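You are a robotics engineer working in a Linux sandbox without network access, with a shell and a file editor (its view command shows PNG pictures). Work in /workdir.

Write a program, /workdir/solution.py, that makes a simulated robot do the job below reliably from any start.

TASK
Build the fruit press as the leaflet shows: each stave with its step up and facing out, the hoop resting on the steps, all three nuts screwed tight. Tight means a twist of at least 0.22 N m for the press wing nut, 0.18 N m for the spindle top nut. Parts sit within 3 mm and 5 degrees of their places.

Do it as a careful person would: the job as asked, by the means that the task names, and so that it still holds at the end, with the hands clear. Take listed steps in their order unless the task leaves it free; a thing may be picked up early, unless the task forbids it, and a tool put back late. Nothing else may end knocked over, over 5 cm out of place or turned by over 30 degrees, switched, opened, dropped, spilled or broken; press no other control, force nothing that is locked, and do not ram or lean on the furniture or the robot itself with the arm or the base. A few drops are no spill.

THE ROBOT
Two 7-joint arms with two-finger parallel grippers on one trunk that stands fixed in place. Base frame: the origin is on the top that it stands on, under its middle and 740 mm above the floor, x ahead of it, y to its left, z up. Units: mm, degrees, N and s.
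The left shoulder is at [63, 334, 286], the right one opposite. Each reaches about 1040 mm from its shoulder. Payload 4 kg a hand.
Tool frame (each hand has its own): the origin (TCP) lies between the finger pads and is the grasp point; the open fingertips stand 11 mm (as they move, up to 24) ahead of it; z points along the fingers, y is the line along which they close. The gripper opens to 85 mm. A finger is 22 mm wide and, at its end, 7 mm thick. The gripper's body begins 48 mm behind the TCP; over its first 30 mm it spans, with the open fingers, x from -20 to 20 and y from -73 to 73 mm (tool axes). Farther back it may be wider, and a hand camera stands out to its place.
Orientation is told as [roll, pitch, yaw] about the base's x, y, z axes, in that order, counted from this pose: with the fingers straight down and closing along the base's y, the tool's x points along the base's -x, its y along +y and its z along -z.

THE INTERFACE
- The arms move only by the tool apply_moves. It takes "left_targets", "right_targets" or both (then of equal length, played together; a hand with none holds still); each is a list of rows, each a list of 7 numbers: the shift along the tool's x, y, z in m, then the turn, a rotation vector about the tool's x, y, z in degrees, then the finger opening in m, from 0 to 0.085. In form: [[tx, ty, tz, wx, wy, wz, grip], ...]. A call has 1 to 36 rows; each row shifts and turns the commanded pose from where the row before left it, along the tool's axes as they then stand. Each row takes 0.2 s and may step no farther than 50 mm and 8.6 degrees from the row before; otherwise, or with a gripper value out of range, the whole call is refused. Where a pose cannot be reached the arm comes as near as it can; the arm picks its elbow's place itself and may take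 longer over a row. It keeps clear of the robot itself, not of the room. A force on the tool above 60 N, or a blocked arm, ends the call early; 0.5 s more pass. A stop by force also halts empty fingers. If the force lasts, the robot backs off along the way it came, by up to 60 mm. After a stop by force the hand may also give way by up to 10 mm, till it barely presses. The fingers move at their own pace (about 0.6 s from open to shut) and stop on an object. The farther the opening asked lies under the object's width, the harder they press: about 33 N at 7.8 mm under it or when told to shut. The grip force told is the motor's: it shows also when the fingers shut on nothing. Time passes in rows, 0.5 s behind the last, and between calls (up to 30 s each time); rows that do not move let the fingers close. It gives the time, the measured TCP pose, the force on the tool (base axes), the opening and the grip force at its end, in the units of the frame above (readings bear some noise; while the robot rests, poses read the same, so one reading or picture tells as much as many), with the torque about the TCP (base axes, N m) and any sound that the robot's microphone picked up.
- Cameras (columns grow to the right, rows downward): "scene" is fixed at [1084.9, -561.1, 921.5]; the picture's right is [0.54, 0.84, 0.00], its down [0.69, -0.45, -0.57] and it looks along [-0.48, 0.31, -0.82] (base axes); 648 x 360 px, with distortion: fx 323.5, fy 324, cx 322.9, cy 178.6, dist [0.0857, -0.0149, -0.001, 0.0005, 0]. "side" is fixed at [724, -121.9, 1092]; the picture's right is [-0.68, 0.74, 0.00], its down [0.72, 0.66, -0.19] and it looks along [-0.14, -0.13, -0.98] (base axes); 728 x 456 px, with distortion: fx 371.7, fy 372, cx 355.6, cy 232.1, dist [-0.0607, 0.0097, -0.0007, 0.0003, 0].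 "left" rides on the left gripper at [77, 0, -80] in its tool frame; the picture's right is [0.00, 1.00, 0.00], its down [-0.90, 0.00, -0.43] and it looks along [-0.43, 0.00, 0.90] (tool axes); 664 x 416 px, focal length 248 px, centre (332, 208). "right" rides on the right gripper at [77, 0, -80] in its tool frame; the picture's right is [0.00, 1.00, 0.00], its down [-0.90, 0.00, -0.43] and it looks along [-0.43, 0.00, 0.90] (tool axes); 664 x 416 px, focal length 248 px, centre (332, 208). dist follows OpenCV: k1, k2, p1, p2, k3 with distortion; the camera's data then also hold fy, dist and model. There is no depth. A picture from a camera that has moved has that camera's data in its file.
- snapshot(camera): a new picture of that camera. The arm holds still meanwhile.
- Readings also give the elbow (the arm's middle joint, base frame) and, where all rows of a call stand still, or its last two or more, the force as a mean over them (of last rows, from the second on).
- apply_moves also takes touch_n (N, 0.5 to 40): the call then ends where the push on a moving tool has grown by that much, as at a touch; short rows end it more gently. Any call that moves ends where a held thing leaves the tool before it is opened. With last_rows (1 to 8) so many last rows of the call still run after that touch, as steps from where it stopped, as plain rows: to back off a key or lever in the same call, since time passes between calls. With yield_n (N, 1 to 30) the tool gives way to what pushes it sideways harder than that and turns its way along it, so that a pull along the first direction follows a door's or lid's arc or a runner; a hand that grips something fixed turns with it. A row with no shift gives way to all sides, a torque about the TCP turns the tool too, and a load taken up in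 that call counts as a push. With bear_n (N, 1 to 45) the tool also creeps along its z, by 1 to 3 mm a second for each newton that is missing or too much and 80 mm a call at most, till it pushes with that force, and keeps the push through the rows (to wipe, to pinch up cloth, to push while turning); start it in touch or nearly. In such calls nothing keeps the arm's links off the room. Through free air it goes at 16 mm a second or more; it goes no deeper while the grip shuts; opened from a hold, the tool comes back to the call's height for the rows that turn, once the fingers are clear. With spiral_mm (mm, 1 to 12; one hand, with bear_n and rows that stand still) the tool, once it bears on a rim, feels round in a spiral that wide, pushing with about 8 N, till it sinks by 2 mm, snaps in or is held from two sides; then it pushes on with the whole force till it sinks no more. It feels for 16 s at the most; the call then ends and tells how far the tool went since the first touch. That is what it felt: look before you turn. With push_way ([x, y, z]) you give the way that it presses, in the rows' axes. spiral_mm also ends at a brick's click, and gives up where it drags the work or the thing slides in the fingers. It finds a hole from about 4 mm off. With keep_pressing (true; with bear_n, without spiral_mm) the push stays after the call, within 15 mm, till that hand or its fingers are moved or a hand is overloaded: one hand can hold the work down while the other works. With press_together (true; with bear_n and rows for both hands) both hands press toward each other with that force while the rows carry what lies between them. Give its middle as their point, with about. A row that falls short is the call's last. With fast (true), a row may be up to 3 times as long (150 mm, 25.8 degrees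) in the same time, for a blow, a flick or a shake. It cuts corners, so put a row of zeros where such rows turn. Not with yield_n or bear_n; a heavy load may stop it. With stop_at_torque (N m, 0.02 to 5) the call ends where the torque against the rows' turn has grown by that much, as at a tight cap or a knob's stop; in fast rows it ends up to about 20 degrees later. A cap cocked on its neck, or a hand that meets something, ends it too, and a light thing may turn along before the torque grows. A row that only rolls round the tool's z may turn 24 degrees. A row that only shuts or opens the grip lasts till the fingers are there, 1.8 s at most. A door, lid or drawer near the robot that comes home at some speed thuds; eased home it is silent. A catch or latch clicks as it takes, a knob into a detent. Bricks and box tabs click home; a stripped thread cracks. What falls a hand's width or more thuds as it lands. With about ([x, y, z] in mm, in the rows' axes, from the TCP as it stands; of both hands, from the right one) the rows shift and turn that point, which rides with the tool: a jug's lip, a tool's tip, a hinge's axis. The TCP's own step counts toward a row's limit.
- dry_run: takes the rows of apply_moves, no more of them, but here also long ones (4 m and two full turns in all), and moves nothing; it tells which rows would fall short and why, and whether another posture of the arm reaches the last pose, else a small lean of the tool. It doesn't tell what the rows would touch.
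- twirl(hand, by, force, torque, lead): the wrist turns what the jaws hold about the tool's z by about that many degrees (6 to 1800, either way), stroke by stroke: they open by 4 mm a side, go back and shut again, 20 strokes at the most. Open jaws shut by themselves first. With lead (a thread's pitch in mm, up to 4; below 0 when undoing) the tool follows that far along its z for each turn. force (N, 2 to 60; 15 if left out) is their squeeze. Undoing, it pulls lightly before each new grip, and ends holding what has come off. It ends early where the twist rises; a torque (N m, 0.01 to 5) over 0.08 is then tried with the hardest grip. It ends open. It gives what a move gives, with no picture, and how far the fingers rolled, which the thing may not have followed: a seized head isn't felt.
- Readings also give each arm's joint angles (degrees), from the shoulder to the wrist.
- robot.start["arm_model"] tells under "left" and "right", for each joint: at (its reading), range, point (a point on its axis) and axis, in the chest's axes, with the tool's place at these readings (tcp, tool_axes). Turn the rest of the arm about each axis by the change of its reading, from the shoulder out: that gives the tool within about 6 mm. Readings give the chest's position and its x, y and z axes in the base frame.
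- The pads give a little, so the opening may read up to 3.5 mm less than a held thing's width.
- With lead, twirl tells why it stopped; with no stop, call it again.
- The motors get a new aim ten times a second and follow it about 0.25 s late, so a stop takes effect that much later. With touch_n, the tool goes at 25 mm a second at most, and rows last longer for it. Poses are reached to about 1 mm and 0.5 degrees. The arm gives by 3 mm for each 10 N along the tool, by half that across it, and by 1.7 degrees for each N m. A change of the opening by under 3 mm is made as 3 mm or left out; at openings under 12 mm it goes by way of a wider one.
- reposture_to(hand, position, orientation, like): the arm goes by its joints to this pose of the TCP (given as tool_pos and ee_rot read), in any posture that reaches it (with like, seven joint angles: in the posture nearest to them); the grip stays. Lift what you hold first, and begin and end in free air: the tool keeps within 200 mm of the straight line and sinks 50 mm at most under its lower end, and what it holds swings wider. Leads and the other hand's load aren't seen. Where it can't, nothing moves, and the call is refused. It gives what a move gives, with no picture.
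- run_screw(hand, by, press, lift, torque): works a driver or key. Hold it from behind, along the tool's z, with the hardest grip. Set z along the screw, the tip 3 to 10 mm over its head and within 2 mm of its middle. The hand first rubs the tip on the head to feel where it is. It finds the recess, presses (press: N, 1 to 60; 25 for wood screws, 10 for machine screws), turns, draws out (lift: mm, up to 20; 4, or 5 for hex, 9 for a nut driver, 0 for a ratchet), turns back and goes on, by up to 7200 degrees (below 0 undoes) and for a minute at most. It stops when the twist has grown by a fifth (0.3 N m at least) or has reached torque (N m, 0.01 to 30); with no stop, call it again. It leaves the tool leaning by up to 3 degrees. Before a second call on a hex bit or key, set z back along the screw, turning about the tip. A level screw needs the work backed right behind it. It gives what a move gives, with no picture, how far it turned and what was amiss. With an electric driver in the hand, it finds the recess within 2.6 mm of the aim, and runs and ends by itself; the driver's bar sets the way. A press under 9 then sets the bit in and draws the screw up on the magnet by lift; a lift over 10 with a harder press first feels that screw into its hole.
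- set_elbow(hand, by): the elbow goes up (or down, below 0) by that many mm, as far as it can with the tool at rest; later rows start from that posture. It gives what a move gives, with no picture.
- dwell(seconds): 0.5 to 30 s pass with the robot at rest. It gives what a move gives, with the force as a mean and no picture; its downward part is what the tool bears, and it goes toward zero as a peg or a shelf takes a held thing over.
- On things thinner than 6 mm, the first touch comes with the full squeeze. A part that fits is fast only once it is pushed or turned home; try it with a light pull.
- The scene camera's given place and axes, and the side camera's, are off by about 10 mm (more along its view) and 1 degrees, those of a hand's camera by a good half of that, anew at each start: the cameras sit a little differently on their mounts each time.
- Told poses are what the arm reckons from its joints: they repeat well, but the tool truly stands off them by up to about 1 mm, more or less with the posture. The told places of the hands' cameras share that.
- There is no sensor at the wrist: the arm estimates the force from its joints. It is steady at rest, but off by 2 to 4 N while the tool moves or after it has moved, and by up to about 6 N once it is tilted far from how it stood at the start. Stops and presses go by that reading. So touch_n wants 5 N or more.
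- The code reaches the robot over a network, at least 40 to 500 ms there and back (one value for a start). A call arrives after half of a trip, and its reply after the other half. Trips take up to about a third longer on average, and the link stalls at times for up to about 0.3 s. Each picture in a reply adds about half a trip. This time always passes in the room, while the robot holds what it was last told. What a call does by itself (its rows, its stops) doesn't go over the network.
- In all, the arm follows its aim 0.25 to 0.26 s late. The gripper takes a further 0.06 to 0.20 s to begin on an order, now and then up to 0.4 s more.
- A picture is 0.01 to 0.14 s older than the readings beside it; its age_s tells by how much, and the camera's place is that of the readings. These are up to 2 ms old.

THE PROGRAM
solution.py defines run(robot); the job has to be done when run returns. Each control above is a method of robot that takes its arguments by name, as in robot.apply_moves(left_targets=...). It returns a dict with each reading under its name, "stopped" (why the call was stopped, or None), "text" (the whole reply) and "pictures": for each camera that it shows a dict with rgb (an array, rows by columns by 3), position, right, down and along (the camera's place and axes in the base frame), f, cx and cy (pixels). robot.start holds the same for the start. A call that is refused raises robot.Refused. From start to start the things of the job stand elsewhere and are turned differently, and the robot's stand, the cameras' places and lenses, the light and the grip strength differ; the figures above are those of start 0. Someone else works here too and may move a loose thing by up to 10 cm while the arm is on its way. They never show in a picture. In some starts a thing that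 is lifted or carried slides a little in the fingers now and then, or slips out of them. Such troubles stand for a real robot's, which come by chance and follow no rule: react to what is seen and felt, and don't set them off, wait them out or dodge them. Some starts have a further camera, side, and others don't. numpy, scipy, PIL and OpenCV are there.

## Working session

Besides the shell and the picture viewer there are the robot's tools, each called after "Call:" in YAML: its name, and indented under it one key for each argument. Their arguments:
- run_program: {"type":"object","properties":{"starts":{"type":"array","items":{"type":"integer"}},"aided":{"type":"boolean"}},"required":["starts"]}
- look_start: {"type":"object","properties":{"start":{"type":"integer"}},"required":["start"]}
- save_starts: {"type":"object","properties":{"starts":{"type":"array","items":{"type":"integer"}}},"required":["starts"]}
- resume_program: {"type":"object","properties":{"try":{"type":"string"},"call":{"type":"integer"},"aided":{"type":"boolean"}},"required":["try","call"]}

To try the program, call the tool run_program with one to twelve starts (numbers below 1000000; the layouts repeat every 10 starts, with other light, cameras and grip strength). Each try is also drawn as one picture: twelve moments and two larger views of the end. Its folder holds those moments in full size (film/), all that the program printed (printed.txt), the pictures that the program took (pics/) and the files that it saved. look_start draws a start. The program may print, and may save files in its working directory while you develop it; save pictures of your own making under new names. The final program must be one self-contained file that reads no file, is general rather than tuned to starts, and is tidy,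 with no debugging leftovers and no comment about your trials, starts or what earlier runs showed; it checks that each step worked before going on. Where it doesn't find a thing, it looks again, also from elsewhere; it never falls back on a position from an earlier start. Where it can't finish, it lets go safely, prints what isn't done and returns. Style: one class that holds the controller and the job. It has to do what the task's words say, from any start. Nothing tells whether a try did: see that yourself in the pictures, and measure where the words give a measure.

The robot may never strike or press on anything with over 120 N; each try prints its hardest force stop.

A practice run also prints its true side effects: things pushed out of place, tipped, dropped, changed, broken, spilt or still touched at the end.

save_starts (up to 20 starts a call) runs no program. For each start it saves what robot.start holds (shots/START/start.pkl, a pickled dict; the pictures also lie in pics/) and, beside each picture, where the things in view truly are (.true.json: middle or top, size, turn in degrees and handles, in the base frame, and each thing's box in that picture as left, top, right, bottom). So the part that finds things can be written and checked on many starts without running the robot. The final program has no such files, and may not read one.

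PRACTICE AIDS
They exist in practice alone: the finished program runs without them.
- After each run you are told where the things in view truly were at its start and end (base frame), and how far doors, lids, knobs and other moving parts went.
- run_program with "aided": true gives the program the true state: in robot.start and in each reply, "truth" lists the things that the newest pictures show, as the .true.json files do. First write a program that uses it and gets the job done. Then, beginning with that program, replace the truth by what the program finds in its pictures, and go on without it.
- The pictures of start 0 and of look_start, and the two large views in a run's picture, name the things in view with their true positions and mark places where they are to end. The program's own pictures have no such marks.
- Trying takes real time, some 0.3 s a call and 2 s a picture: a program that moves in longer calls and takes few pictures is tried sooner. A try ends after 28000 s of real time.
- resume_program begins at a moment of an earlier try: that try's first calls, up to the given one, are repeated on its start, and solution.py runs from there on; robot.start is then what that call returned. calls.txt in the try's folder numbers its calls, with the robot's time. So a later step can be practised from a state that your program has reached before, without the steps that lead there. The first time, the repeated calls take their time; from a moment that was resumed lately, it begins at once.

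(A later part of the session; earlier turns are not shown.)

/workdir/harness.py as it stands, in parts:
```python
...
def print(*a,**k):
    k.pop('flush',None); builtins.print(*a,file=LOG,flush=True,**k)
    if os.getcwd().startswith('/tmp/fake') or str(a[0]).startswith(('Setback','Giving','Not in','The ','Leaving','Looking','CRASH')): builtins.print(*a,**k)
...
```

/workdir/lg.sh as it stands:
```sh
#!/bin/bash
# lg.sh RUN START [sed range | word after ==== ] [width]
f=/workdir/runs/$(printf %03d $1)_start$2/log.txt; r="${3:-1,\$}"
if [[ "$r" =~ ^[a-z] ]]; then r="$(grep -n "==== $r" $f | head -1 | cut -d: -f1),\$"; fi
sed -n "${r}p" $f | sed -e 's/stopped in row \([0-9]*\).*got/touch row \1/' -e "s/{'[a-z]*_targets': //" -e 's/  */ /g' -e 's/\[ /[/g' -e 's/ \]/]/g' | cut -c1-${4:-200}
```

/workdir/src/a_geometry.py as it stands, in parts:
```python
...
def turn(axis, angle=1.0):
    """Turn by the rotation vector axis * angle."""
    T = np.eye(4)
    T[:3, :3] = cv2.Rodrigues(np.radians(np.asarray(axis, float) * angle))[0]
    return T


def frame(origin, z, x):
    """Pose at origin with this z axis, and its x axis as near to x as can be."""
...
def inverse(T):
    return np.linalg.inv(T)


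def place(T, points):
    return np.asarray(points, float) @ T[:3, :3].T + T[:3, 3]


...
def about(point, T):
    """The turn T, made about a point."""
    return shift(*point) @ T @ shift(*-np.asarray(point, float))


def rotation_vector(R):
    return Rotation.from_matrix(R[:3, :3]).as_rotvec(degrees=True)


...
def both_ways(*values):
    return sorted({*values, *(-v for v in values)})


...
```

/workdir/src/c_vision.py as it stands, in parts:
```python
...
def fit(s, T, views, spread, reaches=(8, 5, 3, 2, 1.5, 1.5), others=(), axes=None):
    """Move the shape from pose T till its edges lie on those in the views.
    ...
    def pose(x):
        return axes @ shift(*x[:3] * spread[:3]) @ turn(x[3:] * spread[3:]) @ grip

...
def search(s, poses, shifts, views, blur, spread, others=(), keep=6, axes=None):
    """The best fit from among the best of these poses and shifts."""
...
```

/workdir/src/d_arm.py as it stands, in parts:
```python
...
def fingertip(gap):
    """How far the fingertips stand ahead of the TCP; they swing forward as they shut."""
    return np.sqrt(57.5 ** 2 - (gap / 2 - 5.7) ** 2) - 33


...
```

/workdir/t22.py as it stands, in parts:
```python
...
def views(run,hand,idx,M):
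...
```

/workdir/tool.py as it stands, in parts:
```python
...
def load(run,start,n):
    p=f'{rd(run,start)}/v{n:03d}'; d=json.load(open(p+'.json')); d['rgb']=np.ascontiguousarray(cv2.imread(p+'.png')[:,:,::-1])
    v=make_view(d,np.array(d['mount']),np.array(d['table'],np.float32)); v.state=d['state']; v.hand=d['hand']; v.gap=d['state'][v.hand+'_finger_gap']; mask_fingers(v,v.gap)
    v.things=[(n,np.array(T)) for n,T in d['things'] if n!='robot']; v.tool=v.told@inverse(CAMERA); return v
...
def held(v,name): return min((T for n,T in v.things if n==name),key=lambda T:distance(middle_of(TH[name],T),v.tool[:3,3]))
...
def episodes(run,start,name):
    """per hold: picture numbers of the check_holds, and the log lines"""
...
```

View /tmp/o.png

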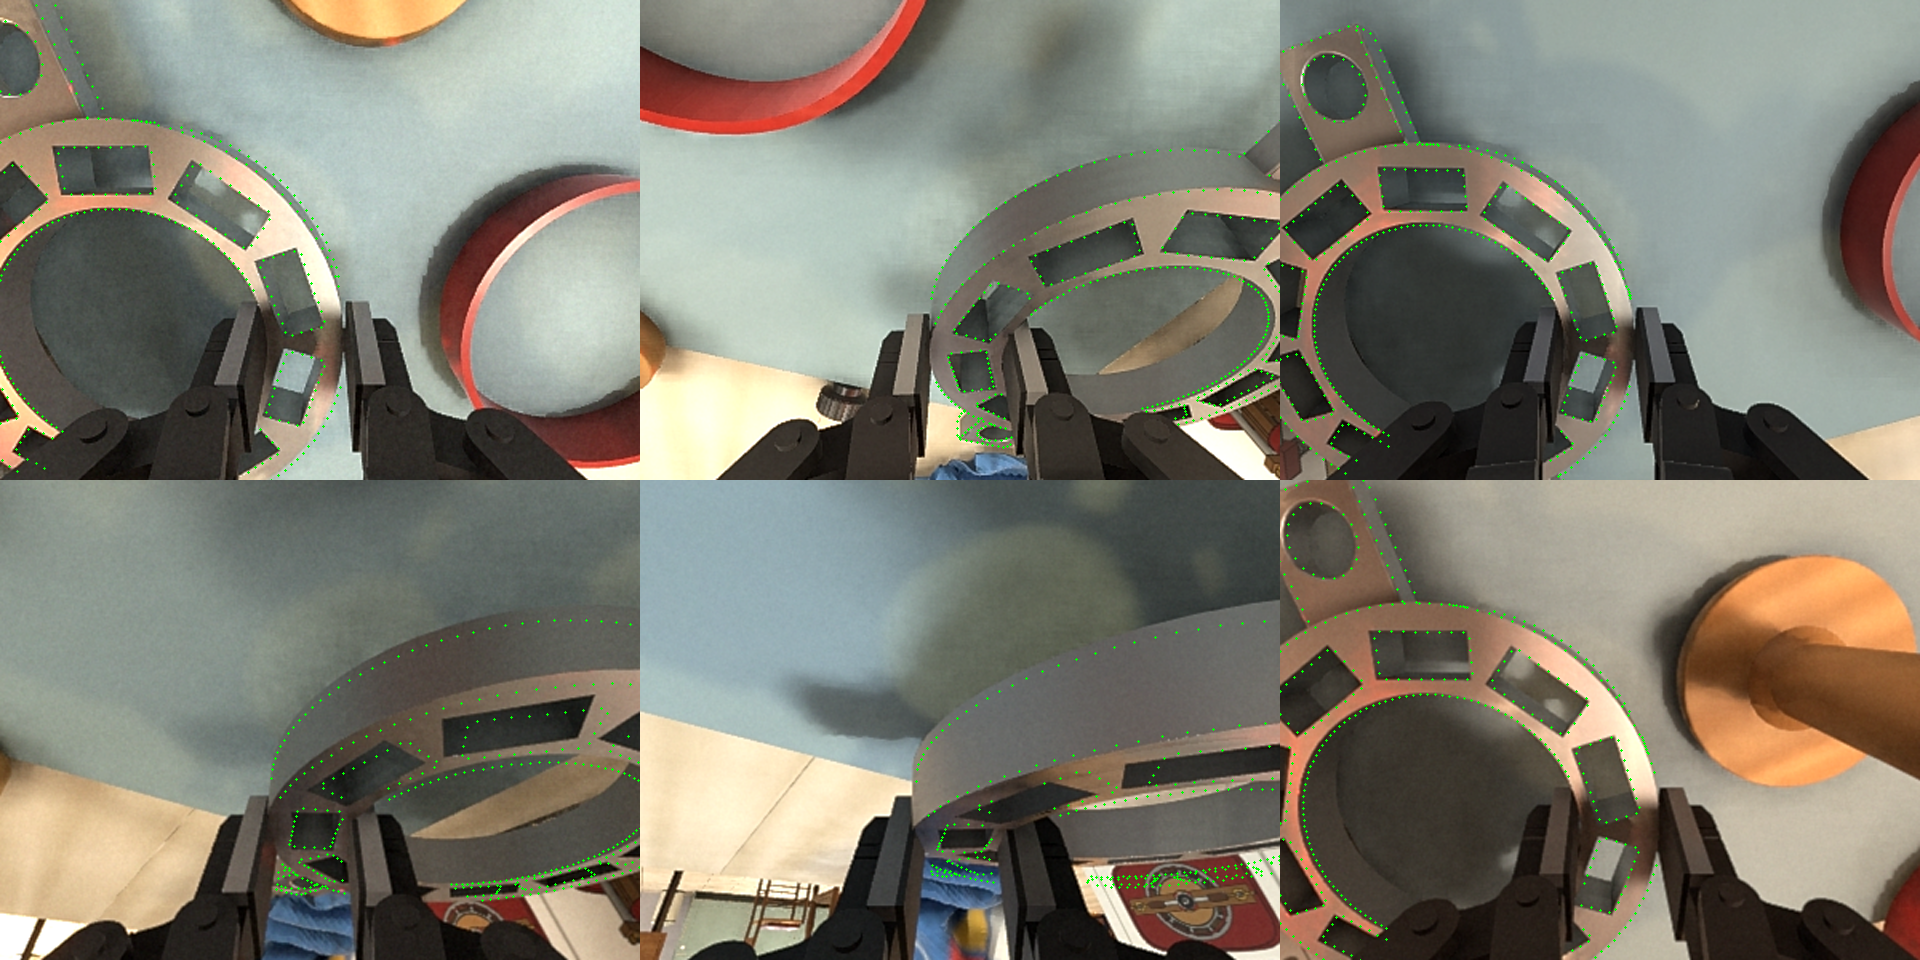

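```bash
cd /workdir && export OMP_NUM_THREADS=1 && nproc && cat > t63.py <<'E'
from tool import *
import time
def check(part,T,v,others):
    tool=v.tool; level=np.cross(Z,tool[:3,1]); axes=frame(tool[:3,3],np.cross(level,tool[:3,1]),level)
    firm,loose=(0.6,0.4,1,0.6,0.15,0.5),(0.6,0.4,2,0.7,2.5,0.7)
    slides=np.array([(x,0,z) for x in both_ways(0,1) for z in np.arange(-4.5,21,1.5)])@axes[:3,:3].T
    swings=[about(tool[:3,3],turn(tool[:3,1],a))@T for a in range(-24,25,3)]
    kept=fit(part.shape,T,[v],firm,(5,3,2,1.5),others,axes)
    slid=search(part.shape,[T],slides,[v],2,firm,others,1,axes)
    swung=search(part.shape,swings,slides,[v],2,loose,others,4,axes)
    t=time.time()
    tips=axes.copy(); tips[:3,3]=place(tool,(0,0,fingertip(v.gap)-5))
    turns=[tips@turn(a)@inverse(tips)@T for a in product(both_ways(0,3,7,12,18),both_ways(0,4),both_ways(0,3,6))]
    shifts=np.array(list(product(both_ways(0,2,4,6),(0,),(-2,0,2,4))))@axes[:3,:3].T
    free=search(part.shape,turns,shifts,[v],2,(2,.6,2,3,2,2),others,4,tips)
    return kept,slid,swung,free,tips,time.time()-t
if __name__=='__main__':
  for name in sys.argv[1:]:
    for run,s in [(23,s) for s in range(60,70)]+[(22,s) for s in range(50,60)]:
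        for e in episodes(run,s,name)[:2]:
            v=load(run,s,e.views[0]); T=held(v,name); others=[(TH[n].shape,P) for n,P in v.things if P is not T]
            k,a,b,f,tips,t=check(TH[name],T,v,others); D=inverse(tips)@f.pose@inverse(T)@tips
            print(name,s,e.views[0],f'kept {k.share:.2f} slid {a.share:.2f} swung {b.share:.2f} free {f.share:.2f}',D[:3,3],rotation_vector(D),f'{t:.1f}s',flush=True)
E
(python t63.py ring > /tmp/a.txt & python t63.py hoop > /tmp/b.txt; wait); cat /tmp/a.txt /tmp/b.txt
```

```text
1
ring 60 13 kept 0.64 slid 0.64 swung 0.65 free 0.65 [ 0.4 -0.9  0.6] [ 0.3 -0.1 -0.2] 0.3s
ring 61 23 kept 0.57 slid 0.56 swung 0.58 free 0.58 [0.3 0.8 0.3] [-0.1 -0.3 -1.2] 0.3s
ring 62 13 kept 0.63 slid 0.63 swung 0.65 free 0.65 [ 0.4  0.4 -0.5] [-0.4 -0.3 -0.6] 0.3s
ring 63 13 kept 0.64 slid 0.64 swung 0.65 free 0.65 [ 0.3 -0.6  0.4] [ 0.1 -0.2  0.4] 0.2s
ring 64 13 kept 0.59 slid 0.59 swung 0.61 free 0.61 [-0.3  0.7  0.4] [-0.3 -0.3  0.4] 0.2s
ring 65 13 kept 0.65 slid 0.65 swung 0.65 free 0.65 [ 0.3 -0.7 -0.6] [-0.  -0.1  0. ] 0.2s
ring 66 13 kept 0.57 slid 0.57 swung 0.57 free 0.57 [ 0.  -0.1  0.6] [ 0.1 -0.1  0.2] 0.3s
ring 67 13 kept 0.13 slid 0.30 swung 0.33 free 0.67 [-1.1  0.4 -0.3] [-0.5 -0.1 -5.6] 0.2s
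ring 68 13 kept 0.11 slid 0.15 swung 0.24 free 0.77 [-0.9  0.4  0.8] [ 1.6  4.5 -8. ] 0.2s
ring 68 66 kept 0.10 slid 0.10 swung 0.26 free 0.59 [ 1.3 -0.2 -2.1] [-0.4 -0.3 -8.8] 0.2s
ring 69 23 kept 0.09 slid 0.42 swung 0.58 free 0.60 [-0.7  1.3  1.6] [ 0.2 -0.5 -2.8] 0.2s
ring 50 13 kept 0.69 slid 0.69 swung 0.69 free 0.69 [ 0.4 -0.6 -0.3] [ 0.1  0.1 -0.3] 0.3s
ring 51 13 kept 0.52 slid 0.52 swung 0.56 free 0.55 [0.2 0.3 0.1] [-0.3 -0.4  0.1] 0.3s
ring 52 13 kept 0.54 slid 0.54 swung 0.55 free 0.56 [ 0.   0.4 -0.2] [-0.2 -0.2 -0.3] 0.3s
ring 53 13 kept 0.60 slid 0.60 swung 0.60 free 0.61 [ 0.  -0.8 -0.8] [-0.2  0.1 -0.1] 0.3s
ring 54 13 kept 0.59 slid 0.59 swung 0.59 free 0.59 [ 0.4  0.3 -0. ] [-0.  -0.2  0.1] 0.3s
ring 55 13 kept 0.58 slid 0.58 swung 0.59 free 0.59 [ 0.  -0.4  0.3] [ 0.  -0.3 -0. ] 0.3s
ring 56 23 kept 0.50 slid 0.50 swung 0.54 free 0.55 [-0.3 -0.5  0.8] [ 0.1 -0.4  1.7] 0.3s
ring 57 13 kept 0.17 slid 0.39 swung 0.39 free 0.59 [-1.5  0.4 -0.3] [-0.  -0.3 -5.7] 0.3s
ring 58 13 kept 0.19 slid 0.44 swung 0.45 free 0.69 [-1.   0.1 -0.5] [ 0.1 -0.1 -5.3] 0.2s
ring 58 19 kept 0.18 slid 0.62 swung 0.52 free 0.67 [-0.3  0.1 -0.5] [-0.3 -0.2  3.3] 0.2s
ring 59 13 kept 0.56 slid 0.56 swung 0.58 free 0.59 [ 0.1 -0.9  0.8] [ 0.1 -0.4  0.1] 0.3s
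hoop 60 70 kept 0.20 slid 0.30 swung 0.31 free 0.57 [-0.2  0.3  2.3] [ 3.5 -2.1  0.1] 0.2s
hoop 61 91 kept 0.25 slid 0.27 swung 0.30 free 0.56 [-1.7  0.5  3.2] [ 3.7 -0.7 -0.4] 0.2s
hoop 61 98 kept 0.37 slid 0.36 swung 0.43 free 0.61 [6.  0.3 0.6] [2.8 0.3 6.1] 0.3s
hoop 62 94 kept 0.42 slid 0.49 swung 0.54 free 0.60 [2.1 0.4 2.7] [ 1.6 -0.7  2.9] 0.2s
hoop 63 77 kept 0.39 slid 0.54 swung 0.57 free 0.58 [-0.   0.2  2.6] [ 0.7 -0.6 -0. ] 0.2s
hoop 64 76 kept 0.15 slid 0.43 swung 0.48 free 0.52 [-4.   0.6  2. ] [ 1.  -0.8 -6.1] 0.2s
hoop 65 112 kept 0.24 slid 0.31 swung 0.33 free 0.55 [-4.1  0.1  2.1] [ 3.7 -2.  -3. ] 0.2s
hoop 66 70 kept 0.29 slid 0.34 swung 0.37 free 0.56 [ 2.2 -0.1  2.1] [-2.6 -0.6 -2.8] 0.2s
hoop 67 94 kept 0.32 slid 0.49 swung 0.55 free 0.56 [-0.4  0.5  1.8] [ 0.7 -0.6  0.3] 0.2s
hoop 68 162 kept 0.08 slid 0.12 swung 0.16 free 0.58 [2.2 0.8 1.1] [16.7 -0.7  2.6] 0.2s
hoop 68 166 kept 0.26 slid 0.35 swung 0.44 free 0.54 [-0.3 -0.2  0.8] [-2.9 -0.7 -0.3] 0.2s
hoop 69 84 kept 0.08 slid 0.17 swung 0.17 free 0.44 [ 5.6 -0.4  4.7] [-12.4   0.1  -6.4] 0.2s
hoop 69 90 kept 0.16 slid 0.21 swung 0.29 free 0.51 [-0.1  0.9  3. ] [5.5 1.  0.2] 0.2s
hoop 50 71 kept 0.32 slid 0.40 swung 0.50 free 0.57 [-0.5 -0.1  2.2] [ 2.1 -1.3  0.3] 0.2s
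hoop 51 74 kept 0.48 slid 0.51 swung 0.53 free 0.53 [4.  0.8 2.1] [ 0.2 -0.4  6. ] 0.2s
hoop 52 77 kept 0.33 slid 0.41 swung 0.46 free 0.52 [-4.3  0.9  2.2] [ 1.1 -1.  -2.8] 0.2s
hoop 53 70 kept 0.42 slid 0.46 swung 0.52 free 0.58 [0.1 0.7 1.3] [ 1.3  0.2 -0.1] 0.2s
hoop 54 88 kept 0.28 slid 0.33 swung 0.41 free 0.55 [0.  0.2 1.5] [ 3.2  0.1 -0. ] 0.2s
hoop 55 70 kept 0.29 slid 0.41 swung 0.53 free 0.57 [2.  0.4 1. ] [ 1.4 -0.9  2.9] 0.2s
hoop 56 87 kept 0.10 slid 0.20 swung 0.23 free 0.54 [-2.1 -0.6  2. ] [-10.5   3.5   2.9] 0.2s
hoop 56 95 kept 0.13 slid 0.30 swung 0.41 free 0.57 [3.9 0.4 0.7] [ 3.6 -0.8  3.1] 0.3s
hoop 57 98 kept 0.35 slid 0.50 swung 0.58 free 0.59 [-4.   0.3  2.9] [ 0.7 -0.8 -3.1] 0.2s
hoop 58 80 kept 0.36 slid 0.57 swung 0.58 free 0.58 [5.6 0.6 1.7] [ 0.4 -0.3  6.3] 0.2s
hoop 59 72 kept 0.09 slid 0.16 swung 0.16 free 0.58 [-2.7 -0.4  2. ] [-15.7  -0.3   2.3] 0.2s
hoop 59 76 kept 0.28 slid 0.30 swung 0.31 free 0.57 [2.2 0.5 1.5] [ 4.2 -0.6  2.8] 0.2s
```

```bash
cd /workdir && export OMP_NUM_THREADS=1 && sed -i 's/\[:2\]:$/[:4]:/' t63.py && python t63.py stave plunger beam bar "wing nut" "top nut" > /tmp/a.txt; python - <<'E'
import re,collections
n=collections.Counter()
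for l in open('/tmp/a.txt'):
    k,a,b,f=map(float,re.search(r'kept (\S+) slid (\S+) swung (\S+) free (\S+)',l).groups()); n[l.split()[0]]+=1
    if f>max(k,a-.05,b-.15)+.1 and f>b+.02 or max(k,a,b,f)<.3: print(l.rstrip())
print(n)
E
```

```text
stave 65 28 kept 0.23 slid 0.31 swung 0.34 free 0.37 [0.9 0.2 2.8] [-0.   1.1  1. ] 0.1s
stave 52 39 kept 0.40 slid 0.46 swung 0.41 free 0.53 [-4.1 -0.1  3.8] [0.2 0.6 0.8] 0.1s
stave 53 28 kept 0.35 slid 0.38 swung 0.38 free 0.46 [-1.3  0.3  1.6] [-0.2  0.3 -0.7] 0.1s
stave 56 43 kept 0.40 slid 0.41 swung 0.44 free 0.52 [-2.1  0.2  1.4] [0.1 0.8 0.8] 0.1s
plunger 63 84 kept 0.52 slid 0.58 swung 0.63 free 0.69 [ 0.1  0.1 -1.1] [0.1 0.8 2.9] 0.1s
plunger 68 173 kept 0.55 slid 0.55 swung 0.72 free 0.75 [-0.3  0.4 -0.8] [-0.5  0.5  5.4] 0.2s
plunger 52 89 kept 0.41 slid 0.42 swung 0.45 free 0.52 [-0.5 -0.6  0.6] [-0.4 -0.3  0. ] 0.2s
bar 50 127 kept 0.34 slid 0.34 swung 0.44 free 0.47 [-3.1 -0.3  1.5] [ 2.5 -2.9  0.5] 0.2s
wing nut 63 122 kept 0.55 slid 0.54 swung 0.61 free 0.67 [ 1.7 -0.  -2.4] [-0.9  2.6  2.8] 0.1s
wing nut 64 106 kept 0.24 slid 0.35 swung 0.37 free 0.60 [-3.6  0.5  2.4] [ 0.2 -2.  -6.5] 0.1s
wing nut 65 142 kept 0.08 slid 0.39 swung 0.53 free 0.70 [ 2.2  0.1 -1.9] [-3.7 -3.9  3.5] 0.1s
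wing nut 65 147 kept 0.53 slid 0.55 swung 0.56 free 0.72 [1.4 0.2 0.1] [1.4 0.8 4.3] 0.1s
wing nut 67 118 kept 0.14 slid 0.16 swung 0.23 free 0.30 [-5.9  0.1  2. ] [-11.   -3.9   3.3] 0.1s
wing nut 68 195 kept 0.61 slid 0.57 swung 0.60 free 0.72 [-0.2 -0.7  1.8] [ 0.4 -0.3 -2.6] 0.1s
wing nut 68 211 kept 0.28 slid 0.23 swung 0.36 free 0.56 [ 3.8  0.3 -2.4] [ 8.9 -0.6 -1.6] 0.2s
wing nut 55 109 kept 0.54 slid 0.53 swung 0.56 free 0.71 [ 0.  -0.2  1.1] [ 3.  -0.2 -4.1] 0.1s
wing nut 56 134 kept 0.20 slid 0.41 swung 0.46 free 0.64 [3.9 0.2 1.4] [-4.9 -4.9  0.8] 0.1s
top nut 64 161 kept 0.36 slid 0.41 swung 0.37 free 0.50 [ 4.1  0.1 -0.3] [-1.4  1.1  6.2] 0.2s
top nut 69 196 kept 0.29 slid 0.36 swung 0.46 free 0.56 [-1.7  0.5  2.3] [1.8 3.7 2.9] 0.2s
top nut 54 192 kept 0.39 slid 0.44 swung 0.61 free 0.64 [-0.9  0.6 -0.3] [-0.3  3.   2.9] 0.2s
top nut 55 171 kept 0.14 slid 0.16 swung 0.17 free 0.27 [-5.5 -0.   1.1] [18.4  4.4  3.3] 0.2s
Counter({'stave': 80, 'wing': 76, 'plunger': 38, 'top': 34, 'bar': 31, 'beam': 19})
```

```bash
cd /workdir && f=runs/023_start62/log.txt; n=$(grep -n "LOWERED stave False" $f | cut -d: -f1); ./lg.sh 23 62 "$((n-135)),$((n+25))" 170 | grep -v "snap\|>>\|lower.lower" | sed 's/ J \[.*//; s/Tz [-0-9.]* //' | awk 'NR<42 || NR>95'
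```

```text
 check_hold stave 0.65 n87 by [-0.4, -0.4, 0.2] [-0.4, 0.3, 0.1]
 refit base 0.60 n829 by [-0.1, -0.3, 0.0] [0.0, 0.0, -0.2]
 align stave 0.74 n225 by [0.0, 0.1, 0.0] [0.0, 0.0, 0.1]
#139 t274.9 r press.press 10 7 at [596.7 -147.4 137.2] [0.5 -7.9 -41.7] F [0. 1.9 0.6] gap 12.0 27.1
#140 t276.6 r press.press 4 11 at [596.7 -147.1 137.2] [0.5 -7.8 -41.7] F [1. 2.9 1.] gap 12.0 27.9
 PRESSED stave to 16.4 off aim [1.7 3.5 -0.5] grip [0.2, -0.1, -0.4] rpy [-0.7, -0.0, 0.1]
 check_hold stave 0.64 n88 by [-0.1, -0.0, -0.0] [-0.1, 0.1, -0.0]
 refit base 0.60 n827 by [-0.1, -0.2, 0.0] [0.0, 0.0, -0.2]
 align stave 0.73 n226 by [0.1, 0.2, 0.0] [0.0, 0.0, 0.1]
#143 t280.1 r press.press 10 7 at [595.7 -146.2 137.4] [0.4 -7.9 -41.7] F [-1.9 0.5 0.4] gap 12.0 28.0
#144 t281.8 r press.press 4 11 at [595.8 -146.1 137.4] [0.5 -7.9 -41.7] F [-1.9 1.1 0.7] gap 12.0 27.6
 PRESSED stave to 16.6 off aim [2. 3.7 -0.5] grip [0.1, -0.1, -0.4] rpy [-0.7, -0.0, 0.1]
 check_hold stave 0.63 n88 by [0.1, 0.2, -0.1] [-0.0, 0.0, 0.0]
 refit base 0.59 n825 by [-0.0, 0.2, 0.0] [0.0, 0.0, -0.1]
 align stave 0.74 n224 by [0.1, 0.1, 0.0] [0.0, 0.0, 0.2]
#147 t285.1 r press.press 10 7 at [596.2 -147.5 137.2] [0.5 -7.9 -41.7] F [3.4 1. 0.3] gap 12.0 27.6
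#148 t286.8 r press.press 4 11 at [596.1 -147.3 137.2] [0.5 -7.9 -41.7] F [1.3 1.6 -0.1] gap 12.0 27.4
 PRESSED stave to 16.3 off aim [2. 4.1 -0.4] grip [0.1, -0.3, -0.5] rpy [-0.8, -0.0, 0.1]
 check_hold stave 0.61 n88 by [-0.1, 0.0, -0.2] [0.0, -0.0, 0.0]
 refit base 0.60 n826 by [0.0, -0.2, 0.0] [0.0, 0.0, -0.1]
 align stave 0.73 n227 by [0.1, 0.1, 0.0] [0.0, 0.0, 0.1]
#151 t290.2 r press.press 10 7 at [597.4 -147.4 137.3] [0.5 -7.9 -41.7] F [0.2 1.6 1.] gap 12.0 27.7
#152 t292.0 r press.press 4 11 at [597.6 -147.1 137.3] [0.5 -7.9 -41.7] F [-0.2 2.2 0.8] gap 12.0 27.7
 PRESSED stave to 16.3 off aim [2.4 4. -0.4] grip [0.0, -0.2, -0.6] rpy [-0.7, -0.0, 0.1]
 check_hold stave 0.65 n93 by [-0.1, -0.2, 0.5] [-0.1, 0.1, -0.0]
 refit base 0.59 n829 by [-0.2, -0.3, 0.0] [0.0, 0.0, -0.2]
 align stave 0.73 n227 by [0.1, 0.2, 0.0] [0.0, 0.0, 0.2]
#155 t295.4 r press.press 10 7 at [597.3 -145.4 137.3] [0.8 -8. -41.7] F [-1.5 1.9 -0.4] gap 12.0 27.6
#156 t297.2 r press.press 4 11 at [597.5 -145.2 137.3] [0.8 -8. -41.7] F [0.1 3.9 0.] gap 12.0 27.5
 PRESSED stave to 16.8 off aim [2.5 4.2 -0.5] grip [0.2, -0.2, -0.1] rpy [-0.8, -0.0, 0.1]
 check_hold stave 0.66 n94 by [0.0, 0.3, -0.1] [0.2, -0.2, -0.0]
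 refit base 0.59 n818 by [-0.1, -0.0, 0.0] [0.0, 0.0, -0.1]
 align stave 0.71 n222 by [0.0, 0.1, 0.0] [0.0, 0.0, 0.1]
#159 t300.5 r press.press 10 7 at [594.2 -146.4 137.2] [0.8 -8. -41.7] F [1.1 1.8 -0.4] gap 12.0 28.0
#160 t302.3 r press.press 4 11 at [594.4 -146.1 137.2] [0.8 -8. -41.7] F [2.2 2.9 -1.] gap 12.0 27.2
 PRESSED stave to 16.6 off aim [2.6 4.3 -0.6] grip [0.0, -0.0, -0.2] rpy [-0.6, -0.1, 0.1]
 check_hold stave 0.62 n88 by [-0.2, -0.3, -0.0] [-0.1, 0.1, 0.1]
 refit base 0.59 n831 by [-0.2, -0.1, 0.0] [0.0, 0.0, -0.1]
 align stave 0.73 n220 by [0.1, 0.1, 0.0] [0.0, 0.0, 0.1]
#163 t305.6 r press.press 10 7 at [594.4 -147.7 137.1] [0.8 -8. -41.7] F [1.2 1.6 0.7] gap 12.0 27.6
#164 t307.3 r press.press 4 11 at [594.8 -147.5 137.1] [0.8 -8. -41.7] F [1.5 2.1 -0.2] gap 12.0 28.1
#198 t349.5 r let_go.rise 3 at [595.6 -151.1 172.3] [0.7 -8.1 -41.8] F [1.6 0.9 -1.6] gap 24.0 0.0
 refit stave 0.56 n124 by [-0.4, -0.3, 0.0] [-0.3, 0.0, -0.0]
 off seat stave [0.4 0. 0.3]
 off seat stave [0.4 0. 0.3]
==== stave: call 199, t349.5, real 768 s, cpu 73 s, 224 MB
PLAN stave right final True score 1.6 w12 grip [0.0, 0.0, 90.5] rpy [0.0, 0.0, 0.0] tilt 0->0 to [539.1, -145.8, 30.0] rpy [0.0, 0.0, -149.7] 0.7s
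#200 t351.5 r travel.withdraw 1 at [595.7 -151. 172.2] [0.6 -8.2 -41.7] F [1.4 1. -1.2] gap 24.0 0.0
#201 t352.9 r travel.withdraw 2 at [595.7 -150.8 249.4] [0.7 -8.1 -41.7] F [0.2 2. 0.2] gap 24.0 0.0
#202 t356.3 r approach.travel 13 at [259.4 -170.2 154.] [-0.1 0.2 1.9] F [0.3 3. 0.1] gap 24.0 0.1
```

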